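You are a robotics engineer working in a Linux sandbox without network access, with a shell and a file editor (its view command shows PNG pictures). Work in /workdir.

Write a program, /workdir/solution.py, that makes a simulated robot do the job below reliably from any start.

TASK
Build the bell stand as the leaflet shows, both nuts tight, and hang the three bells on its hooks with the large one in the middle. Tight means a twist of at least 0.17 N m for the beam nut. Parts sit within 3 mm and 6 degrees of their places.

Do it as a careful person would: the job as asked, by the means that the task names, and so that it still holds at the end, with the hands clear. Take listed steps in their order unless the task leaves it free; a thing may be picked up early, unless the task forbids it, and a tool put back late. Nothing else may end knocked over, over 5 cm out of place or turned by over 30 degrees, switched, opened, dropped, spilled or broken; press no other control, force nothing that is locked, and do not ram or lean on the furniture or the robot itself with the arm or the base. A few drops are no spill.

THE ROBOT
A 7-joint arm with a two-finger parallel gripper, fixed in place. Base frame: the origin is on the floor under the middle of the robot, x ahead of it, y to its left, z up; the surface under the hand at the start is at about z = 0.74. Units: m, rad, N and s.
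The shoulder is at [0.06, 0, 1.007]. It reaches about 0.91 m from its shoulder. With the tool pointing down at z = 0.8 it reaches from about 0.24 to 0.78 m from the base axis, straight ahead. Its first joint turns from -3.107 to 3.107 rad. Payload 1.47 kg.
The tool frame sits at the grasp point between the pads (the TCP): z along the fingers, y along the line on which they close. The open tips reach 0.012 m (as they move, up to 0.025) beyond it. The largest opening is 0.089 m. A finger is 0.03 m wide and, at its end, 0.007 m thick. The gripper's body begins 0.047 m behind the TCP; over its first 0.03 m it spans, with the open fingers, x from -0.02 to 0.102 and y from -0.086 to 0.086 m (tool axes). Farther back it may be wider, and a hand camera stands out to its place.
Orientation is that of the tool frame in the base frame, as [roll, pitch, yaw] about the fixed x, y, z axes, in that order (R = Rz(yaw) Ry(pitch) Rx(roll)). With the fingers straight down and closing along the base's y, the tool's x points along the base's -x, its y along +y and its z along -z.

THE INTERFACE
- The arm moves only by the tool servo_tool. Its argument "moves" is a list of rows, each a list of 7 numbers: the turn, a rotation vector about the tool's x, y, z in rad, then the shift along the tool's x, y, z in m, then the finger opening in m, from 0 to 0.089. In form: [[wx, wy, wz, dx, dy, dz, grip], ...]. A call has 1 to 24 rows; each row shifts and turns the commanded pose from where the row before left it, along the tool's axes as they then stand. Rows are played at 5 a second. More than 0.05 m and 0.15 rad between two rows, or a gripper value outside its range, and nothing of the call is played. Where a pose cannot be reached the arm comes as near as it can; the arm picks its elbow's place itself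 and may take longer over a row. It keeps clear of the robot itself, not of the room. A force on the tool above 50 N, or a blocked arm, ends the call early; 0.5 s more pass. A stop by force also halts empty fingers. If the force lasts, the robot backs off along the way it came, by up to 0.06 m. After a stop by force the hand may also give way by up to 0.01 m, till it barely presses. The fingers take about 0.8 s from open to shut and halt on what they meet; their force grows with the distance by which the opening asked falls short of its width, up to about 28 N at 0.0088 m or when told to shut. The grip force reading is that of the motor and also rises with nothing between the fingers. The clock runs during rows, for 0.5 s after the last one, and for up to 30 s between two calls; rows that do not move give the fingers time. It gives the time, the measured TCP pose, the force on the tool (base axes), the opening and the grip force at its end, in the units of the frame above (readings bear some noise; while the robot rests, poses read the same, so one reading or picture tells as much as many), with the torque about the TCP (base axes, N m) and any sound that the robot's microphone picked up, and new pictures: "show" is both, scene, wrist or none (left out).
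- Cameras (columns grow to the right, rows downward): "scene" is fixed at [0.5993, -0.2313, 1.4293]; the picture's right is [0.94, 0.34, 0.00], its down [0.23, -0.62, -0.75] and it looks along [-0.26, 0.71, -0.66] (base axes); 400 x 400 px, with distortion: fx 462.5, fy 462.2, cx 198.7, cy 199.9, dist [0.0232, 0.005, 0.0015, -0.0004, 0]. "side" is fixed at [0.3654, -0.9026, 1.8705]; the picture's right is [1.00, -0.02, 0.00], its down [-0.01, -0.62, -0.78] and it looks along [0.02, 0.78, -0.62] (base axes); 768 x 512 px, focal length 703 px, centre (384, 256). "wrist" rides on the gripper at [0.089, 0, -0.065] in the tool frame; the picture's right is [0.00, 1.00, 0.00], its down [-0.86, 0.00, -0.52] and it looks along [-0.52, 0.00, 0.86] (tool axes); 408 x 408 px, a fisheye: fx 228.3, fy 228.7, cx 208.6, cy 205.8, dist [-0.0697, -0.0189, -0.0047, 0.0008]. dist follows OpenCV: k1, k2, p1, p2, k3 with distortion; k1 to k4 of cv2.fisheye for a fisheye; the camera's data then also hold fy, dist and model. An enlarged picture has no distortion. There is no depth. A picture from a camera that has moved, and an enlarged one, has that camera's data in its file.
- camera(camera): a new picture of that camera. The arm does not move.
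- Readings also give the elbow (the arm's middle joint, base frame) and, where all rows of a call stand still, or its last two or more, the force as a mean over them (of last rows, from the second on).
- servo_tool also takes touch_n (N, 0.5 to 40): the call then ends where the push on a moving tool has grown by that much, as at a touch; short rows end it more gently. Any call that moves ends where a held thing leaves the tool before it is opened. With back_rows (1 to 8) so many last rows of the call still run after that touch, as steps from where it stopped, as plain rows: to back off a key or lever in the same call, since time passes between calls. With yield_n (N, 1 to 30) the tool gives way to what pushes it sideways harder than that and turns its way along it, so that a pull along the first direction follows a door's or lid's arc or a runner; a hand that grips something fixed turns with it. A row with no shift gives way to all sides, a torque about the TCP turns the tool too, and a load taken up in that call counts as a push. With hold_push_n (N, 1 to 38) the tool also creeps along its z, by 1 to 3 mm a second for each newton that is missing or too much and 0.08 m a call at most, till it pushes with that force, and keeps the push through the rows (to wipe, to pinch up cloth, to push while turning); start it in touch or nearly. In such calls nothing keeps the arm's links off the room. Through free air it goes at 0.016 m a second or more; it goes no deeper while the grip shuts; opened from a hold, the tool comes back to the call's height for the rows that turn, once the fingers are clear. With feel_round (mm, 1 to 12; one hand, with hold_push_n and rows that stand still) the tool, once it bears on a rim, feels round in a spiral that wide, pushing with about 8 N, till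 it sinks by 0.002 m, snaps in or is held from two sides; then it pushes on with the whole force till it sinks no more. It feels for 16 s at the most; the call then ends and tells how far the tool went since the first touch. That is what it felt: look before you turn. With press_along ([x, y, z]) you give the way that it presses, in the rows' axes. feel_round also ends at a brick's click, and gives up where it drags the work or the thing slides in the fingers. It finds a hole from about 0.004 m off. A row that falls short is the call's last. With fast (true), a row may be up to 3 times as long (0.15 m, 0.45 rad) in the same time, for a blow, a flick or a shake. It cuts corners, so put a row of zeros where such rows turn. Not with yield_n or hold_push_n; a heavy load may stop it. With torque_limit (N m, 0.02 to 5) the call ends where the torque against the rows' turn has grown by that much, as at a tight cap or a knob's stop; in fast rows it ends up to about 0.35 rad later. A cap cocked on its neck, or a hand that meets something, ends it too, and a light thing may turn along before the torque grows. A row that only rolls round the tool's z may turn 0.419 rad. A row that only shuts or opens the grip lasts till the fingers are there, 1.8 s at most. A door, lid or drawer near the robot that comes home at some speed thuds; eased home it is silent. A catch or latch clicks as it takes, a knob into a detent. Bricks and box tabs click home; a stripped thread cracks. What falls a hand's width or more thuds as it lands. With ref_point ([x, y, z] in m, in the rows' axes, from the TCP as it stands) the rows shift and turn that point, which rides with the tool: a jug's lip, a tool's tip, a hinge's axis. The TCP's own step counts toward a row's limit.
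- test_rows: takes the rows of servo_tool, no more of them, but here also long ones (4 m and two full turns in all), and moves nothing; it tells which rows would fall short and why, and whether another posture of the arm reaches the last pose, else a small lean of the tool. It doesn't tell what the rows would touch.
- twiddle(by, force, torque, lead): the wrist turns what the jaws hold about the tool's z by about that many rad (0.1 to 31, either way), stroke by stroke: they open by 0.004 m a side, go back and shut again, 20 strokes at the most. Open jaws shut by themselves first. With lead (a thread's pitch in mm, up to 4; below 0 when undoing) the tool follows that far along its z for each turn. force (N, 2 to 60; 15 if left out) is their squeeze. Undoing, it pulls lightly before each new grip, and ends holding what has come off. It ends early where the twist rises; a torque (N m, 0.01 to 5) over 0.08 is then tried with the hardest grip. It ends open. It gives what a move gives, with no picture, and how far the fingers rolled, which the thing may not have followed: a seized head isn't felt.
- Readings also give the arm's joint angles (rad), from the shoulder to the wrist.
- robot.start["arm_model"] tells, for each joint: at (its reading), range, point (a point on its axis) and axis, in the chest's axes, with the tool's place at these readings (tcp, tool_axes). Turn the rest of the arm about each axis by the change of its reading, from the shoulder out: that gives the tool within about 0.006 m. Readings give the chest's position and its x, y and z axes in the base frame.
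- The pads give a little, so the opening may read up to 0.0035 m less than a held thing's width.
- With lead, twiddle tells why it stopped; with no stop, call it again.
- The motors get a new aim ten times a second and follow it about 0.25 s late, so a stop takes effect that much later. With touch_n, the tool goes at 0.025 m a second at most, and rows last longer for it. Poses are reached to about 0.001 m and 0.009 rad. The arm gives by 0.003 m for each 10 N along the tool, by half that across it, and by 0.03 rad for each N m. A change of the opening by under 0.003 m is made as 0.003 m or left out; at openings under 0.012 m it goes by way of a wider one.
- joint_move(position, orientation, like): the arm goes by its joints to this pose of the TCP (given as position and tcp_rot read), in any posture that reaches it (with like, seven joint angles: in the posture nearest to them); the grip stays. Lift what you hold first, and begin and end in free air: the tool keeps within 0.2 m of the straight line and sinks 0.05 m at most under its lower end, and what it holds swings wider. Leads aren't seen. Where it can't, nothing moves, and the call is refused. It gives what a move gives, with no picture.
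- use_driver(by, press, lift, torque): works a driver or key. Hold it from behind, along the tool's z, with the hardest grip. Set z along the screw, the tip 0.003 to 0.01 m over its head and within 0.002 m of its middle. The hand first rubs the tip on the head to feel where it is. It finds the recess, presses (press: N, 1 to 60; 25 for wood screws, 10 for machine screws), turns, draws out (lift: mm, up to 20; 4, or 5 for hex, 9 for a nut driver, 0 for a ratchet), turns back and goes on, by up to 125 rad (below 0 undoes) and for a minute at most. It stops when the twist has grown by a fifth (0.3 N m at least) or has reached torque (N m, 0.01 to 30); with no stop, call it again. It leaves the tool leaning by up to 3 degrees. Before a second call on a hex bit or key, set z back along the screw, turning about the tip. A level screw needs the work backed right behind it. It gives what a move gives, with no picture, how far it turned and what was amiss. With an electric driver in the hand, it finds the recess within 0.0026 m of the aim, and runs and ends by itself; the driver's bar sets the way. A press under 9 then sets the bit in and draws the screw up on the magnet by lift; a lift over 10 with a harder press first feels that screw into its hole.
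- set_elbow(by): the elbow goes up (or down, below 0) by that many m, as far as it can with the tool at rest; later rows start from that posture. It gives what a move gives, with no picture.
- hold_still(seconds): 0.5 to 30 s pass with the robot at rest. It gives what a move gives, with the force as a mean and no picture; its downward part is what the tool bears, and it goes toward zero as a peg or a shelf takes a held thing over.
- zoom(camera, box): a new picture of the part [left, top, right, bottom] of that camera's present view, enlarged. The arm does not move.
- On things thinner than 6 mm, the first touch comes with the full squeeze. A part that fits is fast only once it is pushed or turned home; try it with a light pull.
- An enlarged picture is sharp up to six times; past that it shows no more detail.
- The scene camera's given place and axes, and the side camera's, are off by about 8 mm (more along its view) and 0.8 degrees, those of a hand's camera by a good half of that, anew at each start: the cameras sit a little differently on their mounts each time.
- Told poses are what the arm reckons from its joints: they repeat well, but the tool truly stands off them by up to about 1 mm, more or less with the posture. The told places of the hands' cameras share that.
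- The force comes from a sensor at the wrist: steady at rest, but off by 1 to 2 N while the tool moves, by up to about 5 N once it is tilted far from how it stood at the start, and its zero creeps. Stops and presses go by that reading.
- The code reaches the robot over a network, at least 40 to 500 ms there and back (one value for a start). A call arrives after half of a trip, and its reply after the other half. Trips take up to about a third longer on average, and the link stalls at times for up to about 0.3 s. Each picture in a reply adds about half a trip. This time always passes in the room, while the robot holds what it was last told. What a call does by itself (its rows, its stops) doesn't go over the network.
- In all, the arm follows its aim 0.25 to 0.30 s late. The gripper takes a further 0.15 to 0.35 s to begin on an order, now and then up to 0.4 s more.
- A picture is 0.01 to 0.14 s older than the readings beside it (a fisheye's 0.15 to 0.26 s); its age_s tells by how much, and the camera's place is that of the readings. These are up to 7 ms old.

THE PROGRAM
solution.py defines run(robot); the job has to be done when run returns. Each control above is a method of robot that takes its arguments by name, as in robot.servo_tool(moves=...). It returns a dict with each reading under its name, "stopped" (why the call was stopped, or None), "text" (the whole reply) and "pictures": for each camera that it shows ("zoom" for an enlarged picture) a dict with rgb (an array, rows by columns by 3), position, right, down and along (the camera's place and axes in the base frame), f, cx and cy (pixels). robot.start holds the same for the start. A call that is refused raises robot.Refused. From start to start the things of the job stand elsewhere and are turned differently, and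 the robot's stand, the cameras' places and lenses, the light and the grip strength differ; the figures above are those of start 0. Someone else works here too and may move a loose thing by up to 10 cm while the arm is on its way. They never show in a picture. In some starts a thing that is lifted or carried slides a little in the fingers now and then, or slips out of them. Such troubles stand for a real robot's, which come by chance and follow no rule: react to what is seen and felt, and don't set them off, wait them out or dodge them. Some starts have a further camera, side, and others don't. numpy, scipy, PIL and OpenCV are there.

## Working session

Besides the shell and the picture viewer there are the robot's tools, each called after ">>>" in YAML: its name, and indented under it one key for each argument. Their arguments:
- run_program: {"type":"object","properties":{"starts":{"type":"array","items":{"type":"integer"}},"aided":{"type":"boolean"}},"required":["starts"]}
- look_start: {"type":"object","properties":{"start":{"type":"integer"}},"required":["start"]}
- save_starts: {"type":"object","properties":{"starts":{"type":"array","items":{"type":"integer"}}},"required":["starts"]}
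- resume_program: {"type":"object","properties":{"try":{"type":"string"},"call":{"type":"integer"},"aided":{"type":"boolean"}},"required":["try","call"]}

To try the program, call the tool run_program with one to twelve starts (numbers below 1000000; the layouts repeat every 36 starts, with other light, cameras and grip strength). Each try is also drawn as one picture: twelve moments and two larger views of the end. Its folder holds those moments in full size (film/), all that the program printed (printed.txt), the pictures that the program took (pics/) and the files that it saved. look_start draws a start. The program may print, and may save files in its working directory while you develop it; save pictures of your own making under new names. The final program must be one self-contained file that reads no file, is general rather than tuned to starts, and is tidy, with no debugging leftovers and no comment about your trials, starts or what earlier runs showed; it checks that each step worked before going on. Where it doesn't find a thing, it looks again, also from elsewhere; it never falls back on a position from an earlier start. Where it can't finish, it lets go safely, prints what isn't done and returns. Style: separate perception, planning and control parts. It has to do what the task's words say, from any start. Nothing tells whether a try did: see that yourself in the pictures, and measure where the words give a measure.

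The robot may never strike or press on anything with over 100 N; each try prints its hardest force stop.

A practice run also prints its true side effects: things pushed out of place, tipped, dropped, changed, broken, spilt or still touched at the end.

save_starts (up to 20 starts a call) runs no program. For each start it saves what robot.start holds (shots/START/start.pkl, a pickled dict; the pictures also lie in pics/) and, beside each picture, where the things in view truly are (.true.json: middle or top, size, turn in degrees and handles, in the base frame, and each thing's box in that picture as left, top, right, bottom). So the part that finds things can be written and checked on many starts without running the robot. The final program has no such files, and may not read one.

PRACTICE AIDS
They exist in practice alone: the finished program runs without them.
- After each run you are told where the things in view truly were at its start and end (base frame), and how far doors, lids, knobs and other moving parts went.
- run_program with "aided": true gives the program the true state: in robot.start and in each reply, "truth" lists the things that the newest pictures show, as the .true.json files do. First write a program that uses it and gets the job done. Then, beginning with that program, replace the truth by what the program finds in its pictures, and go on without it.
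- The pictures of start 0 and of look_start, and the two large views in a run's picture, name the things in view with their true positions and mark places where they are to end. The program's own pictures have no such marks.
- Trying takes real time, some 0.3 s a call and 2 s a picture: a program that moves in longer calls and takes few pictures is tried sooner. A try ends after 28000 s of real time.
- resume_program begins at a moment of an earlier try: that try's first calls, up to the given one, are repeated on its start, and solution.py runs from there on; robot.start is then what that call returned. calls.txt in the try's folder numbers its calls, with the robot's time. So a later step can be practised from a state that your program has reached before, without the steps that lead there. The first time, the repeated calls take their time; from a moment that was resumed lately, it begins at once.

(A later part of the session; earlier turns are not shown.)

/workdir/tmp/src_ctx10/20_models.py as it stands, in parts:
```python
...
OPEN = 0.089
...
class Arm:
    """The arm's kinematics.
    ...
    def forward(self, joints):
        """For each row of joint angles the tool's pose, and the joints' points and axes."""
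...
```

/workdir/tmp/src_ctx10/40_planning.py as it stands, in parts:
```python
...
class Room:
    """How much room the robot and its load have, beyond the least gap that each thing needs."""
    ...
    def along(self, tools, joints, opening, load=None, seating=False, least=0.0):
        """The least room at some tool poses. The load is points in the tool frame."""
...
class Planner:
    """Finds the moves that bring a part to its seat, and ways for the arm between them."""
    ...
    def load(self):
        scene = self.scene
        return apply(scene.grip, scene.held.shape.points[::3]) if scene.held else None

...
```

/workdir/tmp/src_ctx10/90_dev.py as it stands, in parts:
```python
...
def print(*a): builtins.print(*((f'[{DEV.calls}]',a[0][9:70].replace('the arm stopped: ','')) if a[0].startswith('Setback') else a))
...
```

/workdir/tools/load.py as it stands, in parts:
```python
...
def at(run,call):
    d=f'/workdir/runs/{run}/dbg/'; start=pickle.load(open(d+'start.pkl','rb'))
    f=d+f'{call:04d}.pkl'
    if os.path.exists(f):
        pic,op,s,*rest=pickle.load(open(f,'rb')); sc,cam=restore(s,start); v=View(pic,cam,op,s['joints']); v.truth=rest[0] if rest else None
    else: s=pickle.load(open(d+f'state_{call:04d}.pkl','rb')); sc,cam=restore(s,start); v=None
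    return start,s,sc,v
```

>>> run_program:
  starts: [83,84,85,86,87,88,89,90,91,92,93,94]
  aided: true

```text
start 83: the program ran to its end; ended at 1066 s after 463 calls; force stops 0; side effects: none; picture: runs/033_start83/film.png
truly, at the start (base frame, m): bell stand base middle [0.367, 0.467, 0.813], turned -133.0 degrees; hook beam middle [0.209, 0.79, 0.762], turned -34.0 degrees; brass pillar middle [0.138, 0.694, 0.792], turned -172.0 degrees; brass pillar middle [0.334, 0.598, 0.792], turned 140.0 degrees; small bell middle [0.505, 0.24, 0.77], turned -151.0 degrees; large bell middle [0.575, 0.322, 0.775], turned 95.0 degrees; small bell middle [0.419, 0.348, 0.77], turned 33.0 degrees; beam nut middle [0.257, 0.626, 0.752], turned 4.0 degrees; beam nut middle [0.326, 0.794, 0.752], turned -26.0 degrees; bell stand leaflet middle [0.57, 0.628, 0.873], turned -45.0 degrees
truly, at the end (base frame, m): bell stand base middle [0.367, 0.467, 0.813], turned -133.0 degrees; hook beam middle [0.354, 0.479, 0.89], turned -133.0 degrees; brass pillar middle [0.431, 0.537, 0.816], turned -138.0 degrees; brass pillar middle [0.302, 0.397, 0.816], turned 83.0 degrees; small bell middle [0.31, 0.445, 0.847], turned -132.0 degrees; large bell middle [0.346, 0.486, 0.842], turned -132.0 degrees; small bell middle [0.383, 0.527, 0.847], turned -133.0 degrees; beam nut middle [0.302, 0.397, 0.894], turned 121.0 degrees; beam nut middle [0.431, 0.537, 0.894], turned 180.0 degrees
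The stand is built and the bells hang.

start 84: the program ran to its end; ended at 1392 s after 576 calls; force stops 0; side effects: none; picture: runs/033_start84/film.png
truly, at the start (base frame, m): bell stand base middle [0.507, 0.186, 0.813], turned 166.0 degrees; hook beam middle [0.666, 0.586, 0.762], turned -122.0 degrees; brass pillar middle [0.434, 0.574, 0.792], turned 125.0 degrees; brass pillar middle [0.376, 0.338, 0.792], turned 159.0 degrees; small bell middle [0.507, 0.042, 0.77], turned 57.0 degrees; large bell middle [0.465, -0.07, 0.775], turned -128.0 degrees; small bell middle [0.581, -0.063, 0.77], turned -15.0 degrees; beam nut middle [0.601, 0.296, 0.752], turned -107.0 degrees; beam nut middle [0.398, 0.442, 0.752], turned -64.0 degrees; bell stand leaflet middle [0.744, 0.11, 0.873], turned -90.0 degrees
truly, at the end (base frame, m): bell stand base middle [0.507, 0.186, 0.813], turned 166.0 degrees; hook beam middle [0.512, 0.202, 0.89], turned 166.0 degrees; brass pillar middle [0.599, 0.163, 0.816], turned 51.0 degrees; brass pillar middle [0.415, 0.209, 0.816], turned 28.0 degrees; small bell middle [0.568, 0.2, 0.847], turned -14.0 degrees; large bell middle [0.514, 0.213, 0.842], turned -14.0 degrees; small bell middle [0.461, 0.226, 0.847], turned 166.0 degrees; beam nut middle [0.599, 0.163, 0.894], turned -64.0 degrees; beam nut middle [0.415, 0.209, 0.894], turned 94.0 degrees; bell stand leaflet middle [0.744, 0.11, 0.873], turned -90.0 degrees
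[463] stopped in row 7: the held thing left the to
[494] ex small bell 0.95 [-23, -151, 30] 0
[507] stopped in row 12: the held thing left the t
[539] ex small bell 0.97 [-51, -121, 30] 0
The stand is built and the bells hang.

start 85: the program ran to its end; ended at 1563 s after 629 calls; force stops 0; side effects: none; picture: runs/033_start85/film.png
truly, at the start (base frame, m): bell stand base middle [0.255, 0.555, 0.813], turned 127.0 degrees; hook beam middle [0.117, 0.79, 0.762], turned 153.0 degrees; brass pillar middle [0.128, 0.502, 0.792], turned 22.0 degrees; brass pillar middle [0.045, 0.535, 0.792], turned 41.0 degrees; small bell middle [0.252, 0.362, 0.77], turned -90.0 degrees; large bell middle [0.469, 0.343, 0.775], turned 154.0 degrees; small bell middle [0.204, 0.439, 0.77], turned 94.0 degrees; beam nut middle [0.029, 0.724, 0.752], turned 128.0 degrees; beam nut middle [0.075, 0.621, 0.752], turned 2.0 degrees; bell stand leaflet middle [0.448, 0.604, 0.873], turned -45.0 degrees
truly, at the end (base frame, m): bell stand base middle [0.253, 0.554, 0.813], turned 128.0 degrees; hook beam middle [0.24, 0.544, 0.89], turned -53.0 degrees; brass pillar middle [0.31, 0.479, 0.816], turned 63.0 degrees; brass pillar middle [0.195, 0.63, 0.816], turned 35.0 degrees; small bell middle [0.198, 0.581, 0.847], turned -53.0 degrees; large bell middle [0.232, 0.538, 0.842], turned 127.0 degrees; small bell middle [0.264, 0.493, 0.847], turned 136.0 degrees; beam nut middle [0.311, 0.479, 0.894], turned -65.0 degrees; beam nut middle [0.195, 0.629, 0.894], turned -31.0 degrees; bell stand leaflet middle [0.448, 0.604, 0.873], turned -45.0 degrees
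[124] the fingers met something on their way in.
[189] stopped in row 8: the held thing left the to
[221] ex nut 0.98 [119, 141, 12] 90
[366] stopped in row 10: the held thing left the t
[398] ex nut 0.99 [145, 81, 10] 123
[559] stopped in row 3: the held thing left the to
[592] ex large bell 0.98 [-7, 73, 35] 0
The stand is built and the bells hang.

start 86: the program ran to its end; ended at 1247 s after 477 calls; force stops 0; side effects: none; picture: runs/033_start86/film.png
truly, at the start (base frame, m): bell stand base middle [0.376, 0.456, 0.813], turned -44.0 degrees; hook beam middle [0.2, 0.649, 0.762], turned -45.0 degrees; brass pillar middle [0.295, 0.634, 0.792], turned -52.0 degrees; brass pillar middle [-0.016, 0.629, 0.792], turned 21.0 degrees; small bell middle [0.319, 0.342, 0.77], turned 117.0 degrees; large bell middle [0.383, 0.287, 0.775], turned 164.0 degrees; small bell middle [0.473, 0.313, 0.77], turned 72.0 degrees; beam nut middle [0.176, 0.507, 0.752], turned -55.0 degrees; beam nut middle [0.025, 0.58, 0.752], turned -132.0 degrees; bell stand leaflet middle [0.554, 0.498, 0.873], turned -45.0 degrees
truly, at the end (base frame, m): bell stand base middle [0.376, 0.456, 0.813], turned -44.0 degrees; hook beam middle [0.365, 0.444, 0.89], turned -44.0 degrees; brass pillar middle [0.307, 0.522, 0.816], turned -52.0 degrees; brass pillar middle [0.444, 0.39, 0.816], turned 86.0 degrees; small bell middle [0.318, 0.474, 0.847], turned 136.0 degrees; large bell middle [0.357, 0.437, 0.842], turned 136.0 degrees; small bell middle [0.397, 0.398, 0.847], turned -44.0 degrees; beam nut middle [0.307, 0.522, 0.894], turned -22.0 degrees; beam nut middle [0.444, 0.391, 0.894], turned 89.0 degrees; bell stand leaflet middle [0.554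, 0.498, 0.873], turned -45.0 degrees
[70] stopped in row 4: the held thing left the to
[102] ex pillar 0.91 [-60, 29, 64] 0
[204] the fingers missed the nut.
The stand is built and the bells hang.

start 87: the program ran to its end; ended at 1563 s after 619 calls; force stops 0; side effects: none; picture: runs/033_start87/film.png
truly, at the start (base frame, m): bell stand base middle [0.251, 0.391, 0.813], turned -171.0 degrees; hook beam middle [0.192, 0.792, 0.762], turned 124.0 degrees; brass pillar middle [0.02, 0.578, 0.792], turned -129.0 degrees; brass pillar middle [0.05, 0.465, 0.792], turned 42.0 degrees; small bell middle [0.16, 0.516, 0.77], turned -91.0 degrees; large bell middle [0.37, 0.266, 0.775], turned -114.0 degrees; small bell middle [0.436, 0.316, 0.77], turned 156.0 degrees; beam nut middle [0.201, 0.647, 0.752], turned -14.0 degrees; beam nut middle [0.083, 0.542, 0.752], turned -23.0 degrees
truly, at the end (base frame, m): bell stand base middle [0.252, 0.39, 0.813], turned -171.0 degrees; hook beam middle [0.25, 0.407, 0.89], turned -171.0 degrees; brass pillar middle [0.345, 0.405, 0.816], turned -62.0 degrees; brass pillar middle [0.158, 0.376, 0.816], turned 33.0 degrees; small bell middle [0.194, 0.408, 0.847], turned -171.0 degrees; large bell middle [0.248, 0.418, 0.842], turned 8.0 degrees; small bell middle [0.303, 0.425, 0.847], turned 10.0 degrees; beam nut middle [0.158, 0.376, 0.894], turned -50.0 degrees; beam nut middle [0.346, 0.404, 0.894], turned 158.0 degrees; bell stand leaflet middle [0.454, 0.529, 0.873], turned -45.0 degrees
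truly, parts that move: light switch rocker turns from -7 (shut) to 7 (open) degrees: 7 at the start, 7 to 7 on the way, 7 at the end
[200] stopped in row 8: the held thing left the to
[236] ex nut 0.94 [-49, 244, 10] 123
[368] ex nut 0.97 [-143, 175, 12] 92
[459] stopped in row 1: the held thing left the to
[491] ex large bell 0.95 [79, -57, 43] 27
The stand is built and the bells hang.

start 88: the program ran to its end; ended at 1174 s after 412 calls; force stops 0; side effects: none; picture: runs/033_start88/film.png
truly, at the start (base frame, m): bell stand base middle [0.459, 0.272, 0.813], turned 87.0 degrees; hook beam middle [0.59, 0.568, 0.762], turned 99.0 degrees; brass pillar middle [0.373, 0.626, 0.792], turned -20.0 degrees; brass pillar middle [0.376, 0.428, 0.792], turned -130.0 degrees; small bell middle [0.458, 0.036, 0.77], turned 8.0 degrees; large bell middle [0.36, -0.004, 0.775], turned 86.0 degrees; small bell middle [0.328, 0.171, 0.77], turned 108.0 degrees; beam nut middle [0.6, 0.339, 0.752], turned -30.0 degrees; beam nut middle [0.294, 0.467, 0.752], turned -65.0 degrees; bell stand leaflet middle [0.635, 0.07, 0.873], turned -87.0 degrees
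truly, at the end (base frame, m): bell stand base middle [0.459, 0.272, 0.813], turned 87.0 degrees; hook beam middle [0.443, 0.274, 0.89], turned -93.0 degrees; brass pillar middle [0.464, 0.367, 0.816], turned -128.0 degrees; brass pillar middle [0.454, 0.177, 0.816], turned -103.0 degrees; small bell middle [0.435, 0.329, 0.847], turned 87.0 degrees; large bell middle [0.433, 0.274, 0.842], turned -92.0 degrees; small bell middle [0.431, 0.22, 0.847], turned 87.0 degrees; beam nut middle [0.464, 0.367, 0.894], turned 85.0 degrees; beam nut middle [0.455, 0.177, 0.894], turned -155.0 degrees; bell stand leaflet middle [0.635, 0.07, 0.873], turned -87.0 degrees
The stand is built and the bells hang.

start 89: the program ran to its end; ended at 1150 s after 416 calls; force stops 0; side effects: none; picture: runs/033_start89/film.png
truly, at the start (base frame, m): bell stand base middle [0.341, 0.534, 0.813], turned -50.0 degrees; hook beam middle [0.118, 0.761, 0.762], turned 156.0 degrees; brass pillar middle [0.06, 0.642, 0.792], turned -34.0 degrees; brass pillar middle [0.306, 0.426, 0.792], turned 67.0 degrees; small bell middle [0.428, 0.283, 0.77], turned -150.0 degrees; large bell middle [0.367, 0.366, 0.775], turned 41.0 degrees; small bell middle [0.179, 0.552, 0.77], turned -163.0 degrees; beam nut middle [0.218, 0.466, 0.752], turned -124.0 degrees; beam nut middle [0.17, 0.433, 0.752], turned -151.0 degrees; bell stand leaflet middle [0.537, 0.578, 0.873], turned -43.0 degrees
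truly, at the end (base frame, m): bell stand base middle [0.341, 0.533, 0.813], turned -51.0 degrees; hook beam middle [0.327, 0.524, 0.89], turned -51.0 degrees; brass pillar middle [0.281, 0.607, 0.816], turned -43.0 degrees; brass pillar middle [0.401, 0.46, 0.816], turned 107.0 degrees; small bell middle [0.285, 0.56, 0.847], turned -51.0 degrees; large bell middle [0.319, 0.517, 0.842], turned 129.0 degrees; small bell middle [0.355, 0.475, 0.847], turned 130.0 degrees; beam nut middle [0.281, 0.607, 0.894], turned -42.0 degrees; beam nut middle [0.401, 0.46, 0.894], turned -147.0 degrees; bell stand leaflet middle [0.537, 0.578, 0.873], turned -43.0 degrees
[166] the fingers missed the nut.
The stand is built and the bells hang.

start 90: the program ran to its end; ended at 948 s after 392 calls; force stops 0; side effects: none; picture: runs/033_start90/film.png
truly, at the start (base frame, m): bell stand base middle [0.37, 0.462, 0.813], turned -46.0 degrees; hook beam middle [0.23, 0.769, 0.762], turned 24.0 degrees; brass pillar middle [0.16, 0.555, 0.792], turned -99.0 degrees; brass pillar middle [0.286, 0.613, 0.792], turned 174.0 degrees; small bell middle [0.388, 0.319, 0.77], turned 116.0 degrees; large bell middle [0.466, 0.185, 0.775], turned -13.0 degrees; small bell middle [0.266, 0.414, 0.77], turned -84.0 degrees; beam nut middle [0.134, 0.516, 0.752], turned 136.0 degrees; beam nut middle [0.236, 0.569, 0.752], turned -172.0 degrees
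truly, at the end (base frame, m): bell stand base middle [0.37, 0.462, 0.813], turned -46.0 degrees; hook beam middle [0.359, 0.451, 0.89], turned -46.0 degrees; brass pillar middle [0.435, 0.393, 0.816], turned -146.0 degrees; brass pillar middle [0.304, 0.531, 0.816], turned 83.0 degrees; small bell middle [0.314, 0.484, 0.847], turned 134.0 degrees; large bell middle [0.352, 0.445, 0.842], turned -47.0 degrees; small bell middle [0.389, 0.405, 0.847], turned -46.0 degrees; beam nut middle [0.304, 0.531, 0.894], turned -123.0 degrees; beam nut middle [0.435, 0.393, 0.894], turned -153.0 degrees; bell stand leaflet middle [0.562, 0.516, 0.873], turned -39.0 degrees
The stand is built and the bells hang.

start 91: the program ran to its end; ended at 1222 s after 461 calls; force stops 0; side effects: none; picture: runs/033_start91/film.png
truly, at the start (base frame, m): bell stand base middle [0.524, 0.165, 0.813], turned 90.0 degrees; hook beam middle [0.604, 0.496, 0.762], turned -179.0 degrees; brass pillar middle [0.435, 0.592, 0.792], turned 75.0 degrees; brass pillar middle [0.358, 0.363, 0.792], turned 92.0 degrees; small bell middle [0.422, 0.266, 0.77], turned 96.0 degrees; large bell middle [0.418, 0.066, 0.775], turned -23.0 degrees; small bell middle [0.396, 0.18, 0.77], turned 166.0 degrees; beam nut middle [0.487, 0.351, 0.752], turned 78.0 degrees; beam nut middle [0.482, 0.414, 0.752], turned -92.0 degrees
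truly, at the end (base frame, m): bell stand base middle [0.523, 0.165, 0.813], turned 90.0 degrees; hook beam middle [0.506, 0.166, 0.89], turned -91.0 degrees; brass pillar middle [0.524, 0.26, 0.816], turned -77.0 degrees; brass pillar middle [0.522, 0.07, 0.816], turned 167.0 degrees; small bell middle [0.497, 0.22, 0.847], turned 89.0 degrees; large bell middle [0.496, 0.165, 0.842], turned 90.0 degrees; small bell middle [0.496, 0.111, 0.847], turned 89.0 degrees; beam nut middle [0.524, 0.26, 0.894], turned -162.0 degrees; beam nut middle [0.523, 0.07, 0.894], turned -81.0 degrees; bell stand leaflet middle [0.696, 0.12, 0.873], turned -89.0 degrees
[240] stopped in row 6: the held thing left the to
[273] ex nut 0.9 [246, 45, 17] 0
[364] stopped in row 6: the held thing left the to
[397] ex small bell 0.96 [18, 92, 30] 0
The stand is built and the bells hang.

start 92: the program ran to its end; ended at 1425 s after 579 calls; force stops 0; side effects: none; picture: runs/033_start92/film.png
truly, at the start (base frame, m): bell stand base middle [0.441, 0.263, 0.813], turned -63.0 degrees; hook beam middle [0.478, 0.568, 0.762], turned 90.0 degrees; brass pillar middle [0.292, 0.377, 0.792], turned -131.0 degrees; brass pillar middle [0.666, 0.433, 0.792], turned -62.0 degrees; small bell middle [0.278, 0.191, 0.77], turned -76.0 degrees; large bell middle [0.325, -0.068, 0.775], turned 169.0 degrees; small bell middle [0.473, 0.072, 0.77], turned -47.0 degrees; beam nut middle [0.311, 0.26, 0.752], turned 70.0 degrees; beam nut middle [0.34, 0.489, 0.752], turned 67.0 degrees
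truly, at the end (base frame, m): bell stand base middle [0.44, 0.263, 0.813], turned -63.0 degrees; hook beam middle [0.426, 0.255, 0.89], turned -63.0 degrees; brass pillar middle [0.484, 0.178, 0.816], turned -158.0 degrees; brass pillar middle [0.397, 0.347, 0.816], turned -65.0 degrees; small bell middle [0.441, 0.201, 0.847], turned -63.0 degrees; large bell middle [0.417, 0.25, 0.842], turned 117.0 degrees; small bell middle [0.392, 0.299, 0.847], turned -63.0 degrees; beam nut middle [0.397, 0.347, 0.894], turned -66.0 degrees; beam nut middle [0.484, 0.178, 0.894], turned 158.0 degrees; bell stand leaflet middle [0.646, 0.156, 0.873], turned -89.0 degrees
[219] stopped in row 2: the held thing left the to
[249] ex nut 0.93 [207, -52, 17] 0
[407] stopped in row 6: the held thing left the to
[439] ex small bell 0.94 [-162, 83, 30] 0
[447] the fingers missed the large bell.
[485] ex large bell 0.93 [-318, 198, 35] 0
The stand is built and the bells hang.

start 93: the program ran to its end; ended at 1030 s after 439 calls; force stops 0; side effects: none; picture: runs/033_start93/film.png
truly, at the start (base frame, m): bell stand base middle [0.308, 0.491, 0.813], turned -29.0 degrees; hook beam middle [0.23, 0.796, 0.762], turned -85.0 degrees; brass pillar middle [0.059, 0.67, 0.792], turned -40.0 degrees; brass pillar middle [0.247, 0.395, 0.792], turned -109.0 degrees; small bell middle [0.547, 0.219, 0.77], turned 37.0 degrees; large bell middle [0.407, 0.29, 0.775], turned 103.0 degrees; small bell middle [0.454, 0.223, 0.77], turned 58.0 degrees; beam nut middle [0.189, 0.364, 0.752], turned 41.0 degrees; beam nut middle [0.161, 0.436, 0.752], turned 135.0 degrees
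truly, at the end (base frame, m): bell stand base middle [0.308, 0.491, 0.813], turned -29.0 degrees; hook beam middle [0.301, 0.477, 0.89], turned -30.0 degrees; brass pillar middle [0.226, 0.538, 0.816], turned -158.0 degrees; brass pillar middle [0.391, 0.444, 0.816], turned -34.0 degrees; small bell middle [0.247, 0.494, 0.847], turned 150.0 degrees; large bell middle [0.296, 0.468, 0.842], turned 150.0 degrees; small bell middle [0.343, 0.44, 0.847], turned 151.0 degrees; beam nut middle [0.225, 0.537, 0.894], turned 178.0 degrees; beam nut middle [0.391, 0.444, 0.894], turned 89.0 degrees; bell stand leaflet middle [0.498, 0.56, 0.873], turned -45.0 degrees
[111] the pillar has left the hand.
[143] ex pillar 0.97 [95, 0, 76] 0
The stand is built and the bells hang.

start 94: the program ran to its end; ended at 1285 s after 554 calls; force stops 0; side effects: none; picture: runs/033_start94/film.png
truly, at the start (base frame, m): bell stand base middle [0.25, 0.458, 0.813], turned 44.0 degrees; hook beam middle [0.151, 0.751, 0.762], turned -86.0 degrees; brass pillar middle [0.089, 0.499, 0.792], turned 47.0 degrees; brass pillar middle [-0.027, 0.562, 0.792], turned 94.0 degrees; small bell middle [0.391, 0.366, 0.77], turned 50.0 degrees; large bell middle [0.401, 0.227, 0.775], turned 60.0 degrees; small bell middle [0.489, 0.31, 0.77], turned 115.0 degrees; beam nut middle [0.354, 0.276, 0.752], turned 154.0 degrees; beam nut middle [0.094, 0.611, 0.752], turned -9.0 degrees
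truly, at the end (base frame, m): bell stand base middle [0.25, 0.458, 0.813], turned 44.0 degrees; hook beam middle [0.239, 0.469, 0.89], turned -136.0 degrees; brass pillar middle [0.182, 0.391, 0.816], turned 77.0 degrees; brass pillar middle [0.318, 0.524, 0.816], turned -102.0 degrees; small bell middle [0.192, 0.438, 0.847], turned 45.0 degrees; large bell middle [0.231, 0.478, 0.842], turned -136.0 degrees; small bell middle [0.27, 0.516, 0.847], turned 44.0 degrees; beam nut middle [0.183, 0.391, 0.894], turned 43.0 degrees; beam nut middle [0.318, 0.524, 0.894], turned 118.0 degrees; bell stand leaflet middle [0.528, 0.514, 0.873], turned -44.0 degrees
[136] stopped in row 10: the held thing left the t
[170] ex beam 0.83 [8, 68, 22] 0
[319] ex nut 0.97 [-3, 219, 12] 92
[452] stopped in row 7: the held thing left the to
[484] ex large bell 0.92 [45, -159, 35] 0
The stand is built and the bells hang.
```

```bash
cd /workdir; grep -E "fit (large|small) bell|PLAN.*bell" runs/033_start85/log.txt | sed -E 's/ +/ /g; s/, /,/g; s/\[[0-9.,]{30,}\]//' | cut -c1-200
```

```text
[488 1289s] PLAN small bell [0.203 0.439 0.768] 26 lean 10 -> second small bell lean 10 cost 2.1 0.6s
[494 1297s] fit small bell [ 0.93 347.4 ] moved [ 0.6 -0.2 0.7] [-0. -0.2 0. ] [0.2032,0.4389,0.7692] yaw -85.8 tilt 0.0 ERR [-0.8,-0.1,-0.8] true yaw 94.0 tilt 0
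[500 1309s] fit small bell held [ 0.87 329.4 ]  moved [ 0.3 -0.1 1.4] [-0. 0.3 -0. ] [0.2028,0.4389,0.7884] yaw -85.9 tilt 0.2 ERR [-1.2,-0.1,-0.6] true yaw 94.0 tilt 0
[506 1316s] fit small bell held [ 0.93 328.1 ] moved [ 0. -0. -0.1] [ 0. -0. 0.] [0.2143,0.4567,0.8584] yaw -52.6 tilt 0.2 ERR [-0.7,-0.3,-0.6] true yaw 127.0 tilt 0
[516 1334s] fit small bell [ 1. 232.] moved [ 0.4 -1.3 0.3] [-0.8 -0.7 -0.2] [0.2635,0.4936,0.8466] yaw -52.7 tilt 1.1 ERR [-0.5,0.6,-0.4] true yaw 127.0 tilt 1
[516 1334s] PLAN small bell [0.25 0.362 0.769] 26 lean 10 -> first small bell lean 10 cost 2.0 0.3s
[520 1339s] fit small bell [ 0.97 347.6 ] moved [0.4 0. 0.8] [ 0. -0.1 0.2] [0.2508,0.3622,0.7694] yaw 90.6 tilt 0.0 ERR [-1.2,0.2,-0.6] true yaw -90.0 tilt 0
[526 1349s] fit small bell held [ 0.88 340.1 ]  moved [ 1.3 -0.1 1.3] [-0.1 0.3 0.1] [0.2509,0.3622,0.7883] yaw 90.6 tilt 0.1 ERR [-1.1,0.2,-0.7] true yaw -90.0 tilt 0
[533 1359s] fit small bell held [ 0.92 330.1 ] moved [-0. -0. 0.1] [0. 0.1 0. ] [0.1474,0.5447,0.8583] yaw 127.5 tilt 0.3 ERR [-0.6,-0.3,-0.7] true yaw -53.0 tilt 0
[543 1378s] fit small bell [ 1. 214.7] moved [ 0.4 -0.3 -0.1] [-0.8 -0.8 -0.3] [0.1966,0.5813,0.8464] yaw 127.3 tilt 1.1 ERR [-0.4,0.3,-0.6] true yaw -53.0 tilt 1
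[543 1378s] PLAN large bell [0.468 0.344 0.774] 26 lean 10 -> large bell lean 10 cost 2.2 0.2s
[548 1384s] fit large bell [ 0.99 424.7 ] moved [ 0. -1. 0.2] [-0. -0.1 -0. ] [0.4678,0.3433,0.7744] yaw -26.2 tilt 0.1 ERR [-1.2,0.3,-0.6] true yaw 154.0 tilt 0
[554 1394s] fit large bell held [ 0.9 302.3]  moved [0.1 0. 0.8] [-0.1 -0.1 -0.3] [0.4672,0.3432,0.794] yaw -25.8 tilt 0.3 ERR [-0.8,0.2,-1.0] true yaw 154.0 tilt 0
[592 1485s] PLAN large bell [0.199 0.504 0.775] 26 lean -20 -> large bell lean -20 cost 2.9 0.3s
[598 1513s] fit large bell [ 0.91 258.5 ] moved [-0.1 -0.5 0.4] [ 0. -0. 0.4] [0.1984,0.5032,0.7749] yaw 130.6 tilt 0.0 ERR [-0.6,-0.8,-0.1] true yaw 130.0 tilt 0
[604 1524s] fit large bell held [ 0.91 163.1 ] moved [ 0.3 -0.2 1.7] [ 0.1 -0.2 0. ] [0.1977,0.5035,0.7943] yaw 130.6 tilt 0.3 ERR [-1.3,-0.5,-0.7] true yaw 130.0 tilt 0
[609 1531s] fit large bell held [ 0.94 111.1 ] moved [ 0.1 -0. 0.1] [-0. 0.4 -0. ] [0.1816,0.5003,0.8534] yaw 127.8 tilt 0.3 ERR [-1.4,-0.7,-0.6] true yaw 127.0 tilt 0
[619 1550s] fit large bell [ 0.99 149.7 ] moved [ 0.3 -0.8 0.2] [-0.8 -0.5 -0.5] [0.2304,0.5372,0.8411] yaw 127.2 tilt 1.0 ERR [-1.6,-0.8,-0.9] true yaw 127.0 tilt 1
[626 1556s] fit large bell [ 0.95 168.7 ] moved [0.2 0.4 0. ] [-0. 0. -0.6] [0.2304,0.5376,0.8414] yaw 126.5 tilt 1.0 ERR [-1.6,-0.4,-0.6] true yaw 127.0 tilt 1
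[627 1556s] fit small bell [ 0.96 181.8 ] moved [-0.7 -0.3 0.5] [ 0.2 0.5 -0.2] [0.1963,0.5807,0.847] yaw 127.1 tilt 0.6 ERR [-1.7,-0.3,-0.0] true yaw -53.0 tilt 1
[628 1556s] fit small bell [ 0.96 126.1 ] [0.52,0.96] moved [-1.4 0.1 -0.5] [0.2 0.5 8.2] [0.2627,0.493,0.8463] yaw -44.3 tilt 0.6 ERR [-1.3,0.0,-0.7] true yaw 136.0 tilt 1
```

```bash
cd /workdir; cat > tmp/track.py <<'EOF'
import glob,pickle,sys
r,a,b,name=sys.argv[1],int(sys.argv[2]),int(sys.argv[3]),sys.argv[4]
last=None
for f in sorted(glob.glob(f'runs/{r}/dbg/[0-9]*.pkl')):
    n=int(f[-8:-4])
    if a<=n<=b:
        t=[(x['centre'],x['yaw'],x['tilt']) for x in pickle.load(open(f,'rb'))[3] if x['name']==name]
        if t!=last: print(n,t)
        last=t
EOF
python3 tmp/track.py 033_start85 540 630 "small bell"; tools/lg.sh 033_start85 554 562 200 | cut -c1-200; tools/lg.sh 033_start85 592 620 200 | cut -c1-180; sed -n 268,350p src/40_planning.py
```

```text
543 [([0.197, 0.581, 0.847], -53.0, 1), ([0.264, 0.493, 0.847], 127.0, 1)]
597 [([0.198, 0.581, 0.847], -53.0, 1), ([0.26, 0.496, 0.848], 137.0, 9)]
598 [([0.198, 0.581, 0.847], -53.0, 1), ([0.267, 0.49, 0.847], 138.0, 10)]
604 [([0.198, 0.581, 0.847], -53.0, 1), ([0.264, 0.493, 0.847], 136.0, 1)]
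[554 1394s] fit large bell held [ 0.9 302.3] [0.9,0.9,0.9,0.21,0.7,0.7,0.9,0.7,0.7,0.91,0.51,0.9,0.4,0.28,0.16] moved [0.1 0. 0.8] [-0.1 -0.1 -0.3] [0.4672,0.3432,0.794] yaw -25.8 tilt 0.3 ERR [-0.8,0
[554 1394s] LOW [1,1,1,1,1,1,1,1,1,1,1,1,1,1,1,1,1,2,2,2,3,4,5,5,6,8] 0.4s
[555 1398s] servo_tool 6 [0.3652,0.345,0.8257] F [-0.4,-0.2,-1.0] T [0.02,-0.05,0.0] w 0.0256 24.1 q 
[556 1400s] servo_tool 6 [0.2634,0.3502,0.8255] F [-0.3,-0.2,-1.4] T [0.04,-0.04,0.0] w 0.0256 23.6 q 
[557 1402s] servo_tool 6 [0.1913,0.3895,0.8304] F [0.0,-0.4,-1.2] T [0.06,0.01,0.01] w 0.0256 24.1 q [0.93,-0.04,0.34,2.57,-0.2,0.47,0.79] 
[558 1405s] servo_tool 6 [0.1814,0.4704,0.8667] F [-0.3,-0.1,-1.6] T [0.03,-0.03,0.01] w 0.0256 24.2 q [0.97,0.12,0.39,2.26,-0.26,0.65,0.9] 
[559 1406s] servo_tool 3 [0.1777,0.4981,0.8914] F [-0.3,0.0,0.1] T [0.0,-0.03,0.0] w 0.0 19.8 q [0.98,0.15,0.4,2.14,-0.26,0.75,0.91] stopped in row 3: the held thing left the tool; the commanded pose 
[559 1406s] raise the arm stopped: stopped in row 3: the held thing left the tool; the commanded pose is now the measured one
[560 1407s] hold_still {'seconds': 0.5} [0.1776,0.4981,0.8913] F [-0.3,0.04,0.06] T [-0.02,-0.02,0.0] w 0.0 19.9 q [0.99,0.16,0.4,2.13,-0.26,0.75,0.91] 
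[561 1411s] servo_tool 14 {'touch_n': 12.0} [0.1679,0.4902,0.9601] F [-0.4,-0.1,0.3] T [0.02,-0.06,0.0] w 0.0 19.8 q [0.98,0.02,0.43,2.07,-0.17,0.92,0.84] 
[561 1411s] STEP ['large bell']
[562 1413s] joint_move [0.1524,0.4507,0.9762] F [-0.3,-0.2,-0.5] T [0.07,-0.04,0.0] w 0.0 19.2 q [1.28,-0.27,0.13,2.42,-0.16,0.63,0.48] 
[592 1485s] EXAMINE large bell 0.02 4 0.98 [0.1985,0.5037,0.7745] yaw 130.1 tilt 0.0 ERR [-0.5,-0.3,-0.5] true yaw 130.0 tilt 0 rel [-7. 73. 35.] 19.6s
[592 1485s] STEP ['large bell']
[592 1485s] PLAN large bell [0.199 0.504 0.775] 26 lean -20 -> large bell lean -20 cost 2.9 0.3s
[593 1508s] servo_tool 3 [0.2494,0.5337,0.9251] F [-0.52,-0.39,0.18] T [0.1,-0.05,-0.03] w 0.0397 0.1 q 
[594 1510s] joint_move [0.2494,0.5186,0.9022] F [2.5,2.9,9.4] T [0.44,-0.06,-0.03] w 0.0403 1.7 q [1.17,0.34,0.1,1.79,-0.14,1.03,-2.31] 
[595 1512s] joint_move [0.1746,0.4838,0.8764] F [-0.5,-0.5,0.2] T [0.08,-0.05,0.01] w 0.0397 0.0 q [1.27,0.07,0.12,2.33,-0.47,0.52,-2.07] 
[597 1513s] scan gone [] missing [] 0.1s
[598 1513s] fit large bell [ 0.91 258.5 ] moved [-0.1 -0.5 0.4] [ 0. -0. 0.4] [0.1984,0.5032,0.7749] yaw 130.6 tilt 0.0 ERR [-0.6,-0.8,-0.1] true yaw 130.0 tilt 0
[599 1515s] servo_tool 2 [0.1815,0.4892,0.854] F [-0.6,-0.1,0.0] T [0.03,-0.08,-0.01] w 0.0397 0.0 q 
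[600 1518s] servo_tool 10 {'touch_n': 4.0} [0.193,0.4986,0.8121] F [-0.2,-0.5,0.3] T [0.07,-0.02,0.02] w 0.0397 0.0 q 
[601 1520s] servo_tool 3 [0.193,0.4985,0.8123] F [-0.31,-0.46,0.44] T [0.06,-0.02,0.02] w 0.0256 23.7 q 
[601 1520s] STEP held ['large bell']
[602 1522s] servo_tool 5 {'touch_n': 12.0} [0.1928,0.4988,0.8318] F [-0.2,-0.2,-0.9] T [0.01,0.01,0.0] w 0.0256 23.7 q 
[604 1524s] fit large bell held [ 0.91 163.1 ] moved [ 0.3 -0.2 1.7] [ 0.1 -0.2 0. ] [0.1977,0.5035,0.7943] yaw 130.6 tilt 0.3 ERR [-1.3,-0.5,-0.7] true yaw 130.0 tilt 0
[604 1524s] LOW [16,2,1,1,1,8] 0.4s
[605 1530s] servo_tool 22 [0.1759,0.4959,0.8914] F [-0.3,-0.3,-1.2] T [0.04,-0.03,0.01] w 0.0256 24.2 q 
[607 1531s] scan gone [] missing [] 0.1s
[608 1531s] fit base [ 0.8 156.5] [0.8,0.8,0.8] moved [ 0.2 0. -0.3] [0. 0. 0.1] [0.2519,0.5541,0.8118] yaw 127.8 tilt 0.0 ERR [-1.1,0.1,-1.2] true yaw 128.0 tilt 0
[609 1531s] fit large bell held [ 0.94 111.1 ] moved [ 0.1 -0. 0.1] [-0. 0.4 -0. ] [0.1816,0.5003,0.8534] yaw 127.8 tilt 0.3 ERR [-1.4,-0.7,-0.6] true yaw 127.0 tilt 0
[610 1535s] servo_tool 3 [0.1965,0.5116,0.8913] F [-0.2,-0.3,-1.3] T [0.04,-0.02,0.0] w 0.0256 23.7 q 
[611 1537s] servo_tool 6 {'touch_n': 3.0} [0.2166,0.5271,0.8906] F [-0.4,0.2,-1.3] T [-0.02,-0.04,-0.02] w 0.0256 23.7 q 
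[612 1538s] servo_tool 3 {'touch_n': 3.0} [0.2241,0.5333,0.8859] F [-0.3,-0.1,-0.8] T [0.0,0.0,0.0] w 0.0256 23.8 q 
[613 1540s] servo_tool 2 {'touch_n': 3.0} [0.2249,0.5333,0.8795] F [-0.1,-0.4,-1.2] T [0.04,0.0,0.02] w 0.0256 24.0 q 
[614 1542s] servo_tool 7 {'touch_n': 3.0} [0.225,0.5336,0.8783] F [-0.2,-0.7,0.4] T [0.04,-0.02,0.01] w 0.0256 23.6 q stopped in row 5: TOUCH
[615 1543s] short -0.6
[616 1545s] servo_tool 3 [0.2246,0.5337,0.8784] F [0.01,-0.38,0.36] T [0.05,0.05,0.02] w 0.04 0.1 q 
[617 1549s] servo_tool 15 {'touch_n': 12.0} [0.2056,0.5189,0.9447] F [-0.2,-0.5,0.3] T [0.07,-0.01,0.02] w 0.04 0.0 q 
[619 1550s] fit large bell [ 0.99 149.7 ] moved [ 0.3 -0.8 0.2] [-0.8 -0.5 -0.5] [0.2304,0.5372,0.8411] yaw 127.2 tilt 1.0 ERR [-1.6,-0.8,-0.9] true yaw 127.0 tilt 1
[619 1550s] STEP []
[620 1553s] joint_move [0.1603,0.5358,1.0411] F [-0.5,-0.8,0.0] T [0.12,-0.05,0.03] w 0.04 0.0 q [1.29,0.21,0.21,1.6,-0.26,1.33,-1.59] 
            found = []
            for part in parts:
                room = Room(self.scene, self.arm, part)
                grasps = self.grasps(part, joints)
                fitting = [seat for seat in seats if seat.kind == part.kind]
                move = self.route(part, grasps, fitting, count, room)
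                if move:
                    found.append((part, move))
            if found:
                return min(found, key=lambda entry: entry[1].cost)
        for part in parts:
            grasps = self.grasps(part, joints) + self.grasps(part, joints, rough_grasps)
            if move := self.route(part, grasps, [], 3, Room(self.scene, self.arm, part)):
                return part, move
        return None

    def onward(self, grasp, seats, direct):
        """The best move for the held part as it lies in the hand; if not direct, to the table."""
        part, room = self.scene.held, Room(self.scene, self.arm)
        for count, ahead in [(1, seats)] * direct + [(2, seats), (3, seats), (2, []), (3, [])]:
            move = self.route(part, [grasp], ahead, count, room)
            if move:
                return move
        raise Trouble(f"no place was found for the {part.kind}")

    def grasps(self, part, joints=None, family=None):
        """The grasps on a part that are in reach, the easiest first."""
        options = list((family or (standing_grasps if part.upright else lying_grasps))(part))
        postures, strains = self.solve([option[0] for option in options])
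        if joints is not None:
            strains += 0.4 * np.abs(postures - joints).max(1)
        grasps = [Grasp(inverse(tool) @ part.pose, width, round(width + 14 * MM, 3), cost + strain, drag)
                  for (tool, width, cost, drag), strain in zip(options, strains) if strain < np.inf]
        return sorted(grasps, key=lambda grasp: grasp.cost)

    def route(self, part, grasps, seats, count, room, wanted=4):
        """The first move of a route of so many moves to one of the seats, or None."""
        moves, looks_ahead = [], 60 if wanted > 1 else 6
        for grasp in grasps:
            if len(moves) == wanted or looks_ahead <= 0 or any(move.cost < grasp.cost for move in moves):
                break
            if count == 1:
                options = self.seat_moves(part, grasp, seats, room)
                if not options:
                    continue
            elif (rest := self.rest_for(part, grasp, count == 2, not seats)) is None:
                continue
            spare = 0.03 if part is self.scene.held else self.pick_room(part, grasp, room)
            if spare < 0:
                continue
            for move in (options if count == 1 else self.table_moves(part, grasp, rest, room))[:30]:
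                least = min(spare, self.place_room(part, move, room))
                if least < 0:
                    continue
                cost = move.cost + 1.5 * max(1 - least / (12 * MM), 0)
                if count > 1 and seats:
                    there, looks_ahead = Part(part.kind, self.at_rest(move.goal)), looks_ahead - 1
                    later = self.route(there, self.grasps(there), seats, count - 1, room, 1)
                    if later is None and looks_ahead > 0:
                        continue
                    if later is None:
                        break
                    cost += later.cost
                moves.append(move._replace(cost=cost))
                break
        return min(moves, key=lambda move: move.cost, default=None)

    def at_rest(self, pose):
        """Where a part settles that is let go on the table."""
        if pose[2, 2] < np.cos(40 * DEG):
            return pose
        return frame(tipped(pose, 0)[:3, :3], [*pose[:2, 3], self.scene.table])

    def ranked(self, grasp, goals, seats, costs):
        """Moves to those goals that are in reach, the cheapest first."""
        costs = grasp.cost + np.array(costs) + self.solve(np.array(goals) @ inverse(grasp.grip))[1]
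        return [Move(grasp, goals[k], seats[k], costs[k]) for k in np.argsort(costs) if costs[k] < np.inf]

    def seat_moves(self, part, grasp, seats, room):
        """Moves to the seats, in each way that the part fits them."""
        coaxial = (grasp.grip[2, 2] < -np.cos(4 * DEG) and np.linalg.norm(grasp.grip[:2, 3]) < 3 * MM
                   and grasp.width > 23 * MM)
        from_above, by_crest = grasp.grip[2, 2] < -np.cos(52 * DEG), abs(grasp.grip[1, 1]) > 0.9
```

```bash
cd /workdir; sed -n '/^def fingertip/,/^class Arm/p' src/20_models.py; cat > tmp/t5.py <<'EOF'
exec(open('tools/load.py').read())
start,s,sc,v=at('033_start85',592)
arm=Arm(start); arm.offsets=s['offsets']; pl=Planner(sc,arm); room=Room(sc,arm)
j=s['joints']; tool=arm.forward(j[None])[0]
print(tool[0].round(3),s['opening'])
for o in (0,.02,.04,.06,OPEN): print(o,room.along(tool,j[None],o))
J=np.array([[1.17,0.34,0.1,1.79,-0.14,1.03,-2.31],[1.27,0.07,0.12,2.33,-0.47,0.52,-2.07]])
for a,b in ((j,J[0]),(J[0],J[1])):
    P=np.linspace(a,b,8); print([round(room.along(arm.forward(p[None])[0],p[None],.04)*1e3,1) for p in P])
EOF
python3 tmp/t5.py
```

```text
def fingertip(opening):
    """How far the fingers reach beyond the TCP; their links swing as they close."""
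    return np.sqrt(0.055 ** 2 - (0.0355 - (OPEN - opening) / 2) ** 2) - 0.030


def hand_boxes(opening):
    """Boxes round the hand in the tool frame, as (box, low or high corner, axis)."""
    tip, y = fingertip(opening) / MM, opening / 2 / MM
    finger = [[(-15, y, tip - 37), (15, y + 7, tip)],
              [(-15, y + 2, tip - 37), (15, y + 12.5, tip - 10)],
              [(-16, y + 3, tip - 50), (16, y + 22, tip - 32)],
              [(-16, y + 3, tip - 68), (16, y + 36, tip - 46)],
              [(-8, 30, -88), (8, min(y + 50, 87), tip - 55)]]
    other = [[(x0, -y1, z0), (x1, -y0, z1)] for (x0, y0, z0), (x1, y1, z1) in finger]
    body = [[(-25, -52, -85), (25, 52, -47)], [(-38, -52, -155), (38, 52, -85)],
            [(-56, -18, -120), (-30, 18, -68)]]
    camera = [[(30, -7, -125), (75, 7, -80)], [(64, -18, -98), (112, 18, -50)]]
    return np.array(finger + other + body + camera) * MM


def box_corners(boxes):
    return np.stack([boxes[:, pick, (0, 1, 2)] for pick in itertools.product((0, 1), repeat=3)], 1)


@functools.lru_cache(None)
def hand_points(opening):
    """Points over the hand, with the corners of the fingertips first."""
    corners = box_corners(hand_boxes(opening))
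    return np.vstack([corners[0], corners[5], *corners, surface_points(corners, 15 * MM)])


class Arm:
[[-0.805 -0.497 -0.325  0.25 ]
 [-0.463  0.868 -0.18   0.533]
 [ 0.372  0.006 -0.928  0.925]
 [ 0.     0.     0.     1.   ]] 0.089
0 0.000833084137995124
0.02 -0.001
0.04 -0.0006563068438229377
0.06 0.0033335516277914886
0.089 0.017554356920550337
[np.float64(-0.7), np.float64(-1.0), np.float64(-1.0), np.float64(-1.0), np.float64(-1.0), np.float64(-1.0), np.float64(-1.0), np.float64(-0.4)]
[np.float64(-0.4), np.float64(-1.0), np.float64(-1.0), np.float64(-1.0), np.float64(0.0), np.float64(13.9), np.float64(29.6), 30.0]
```

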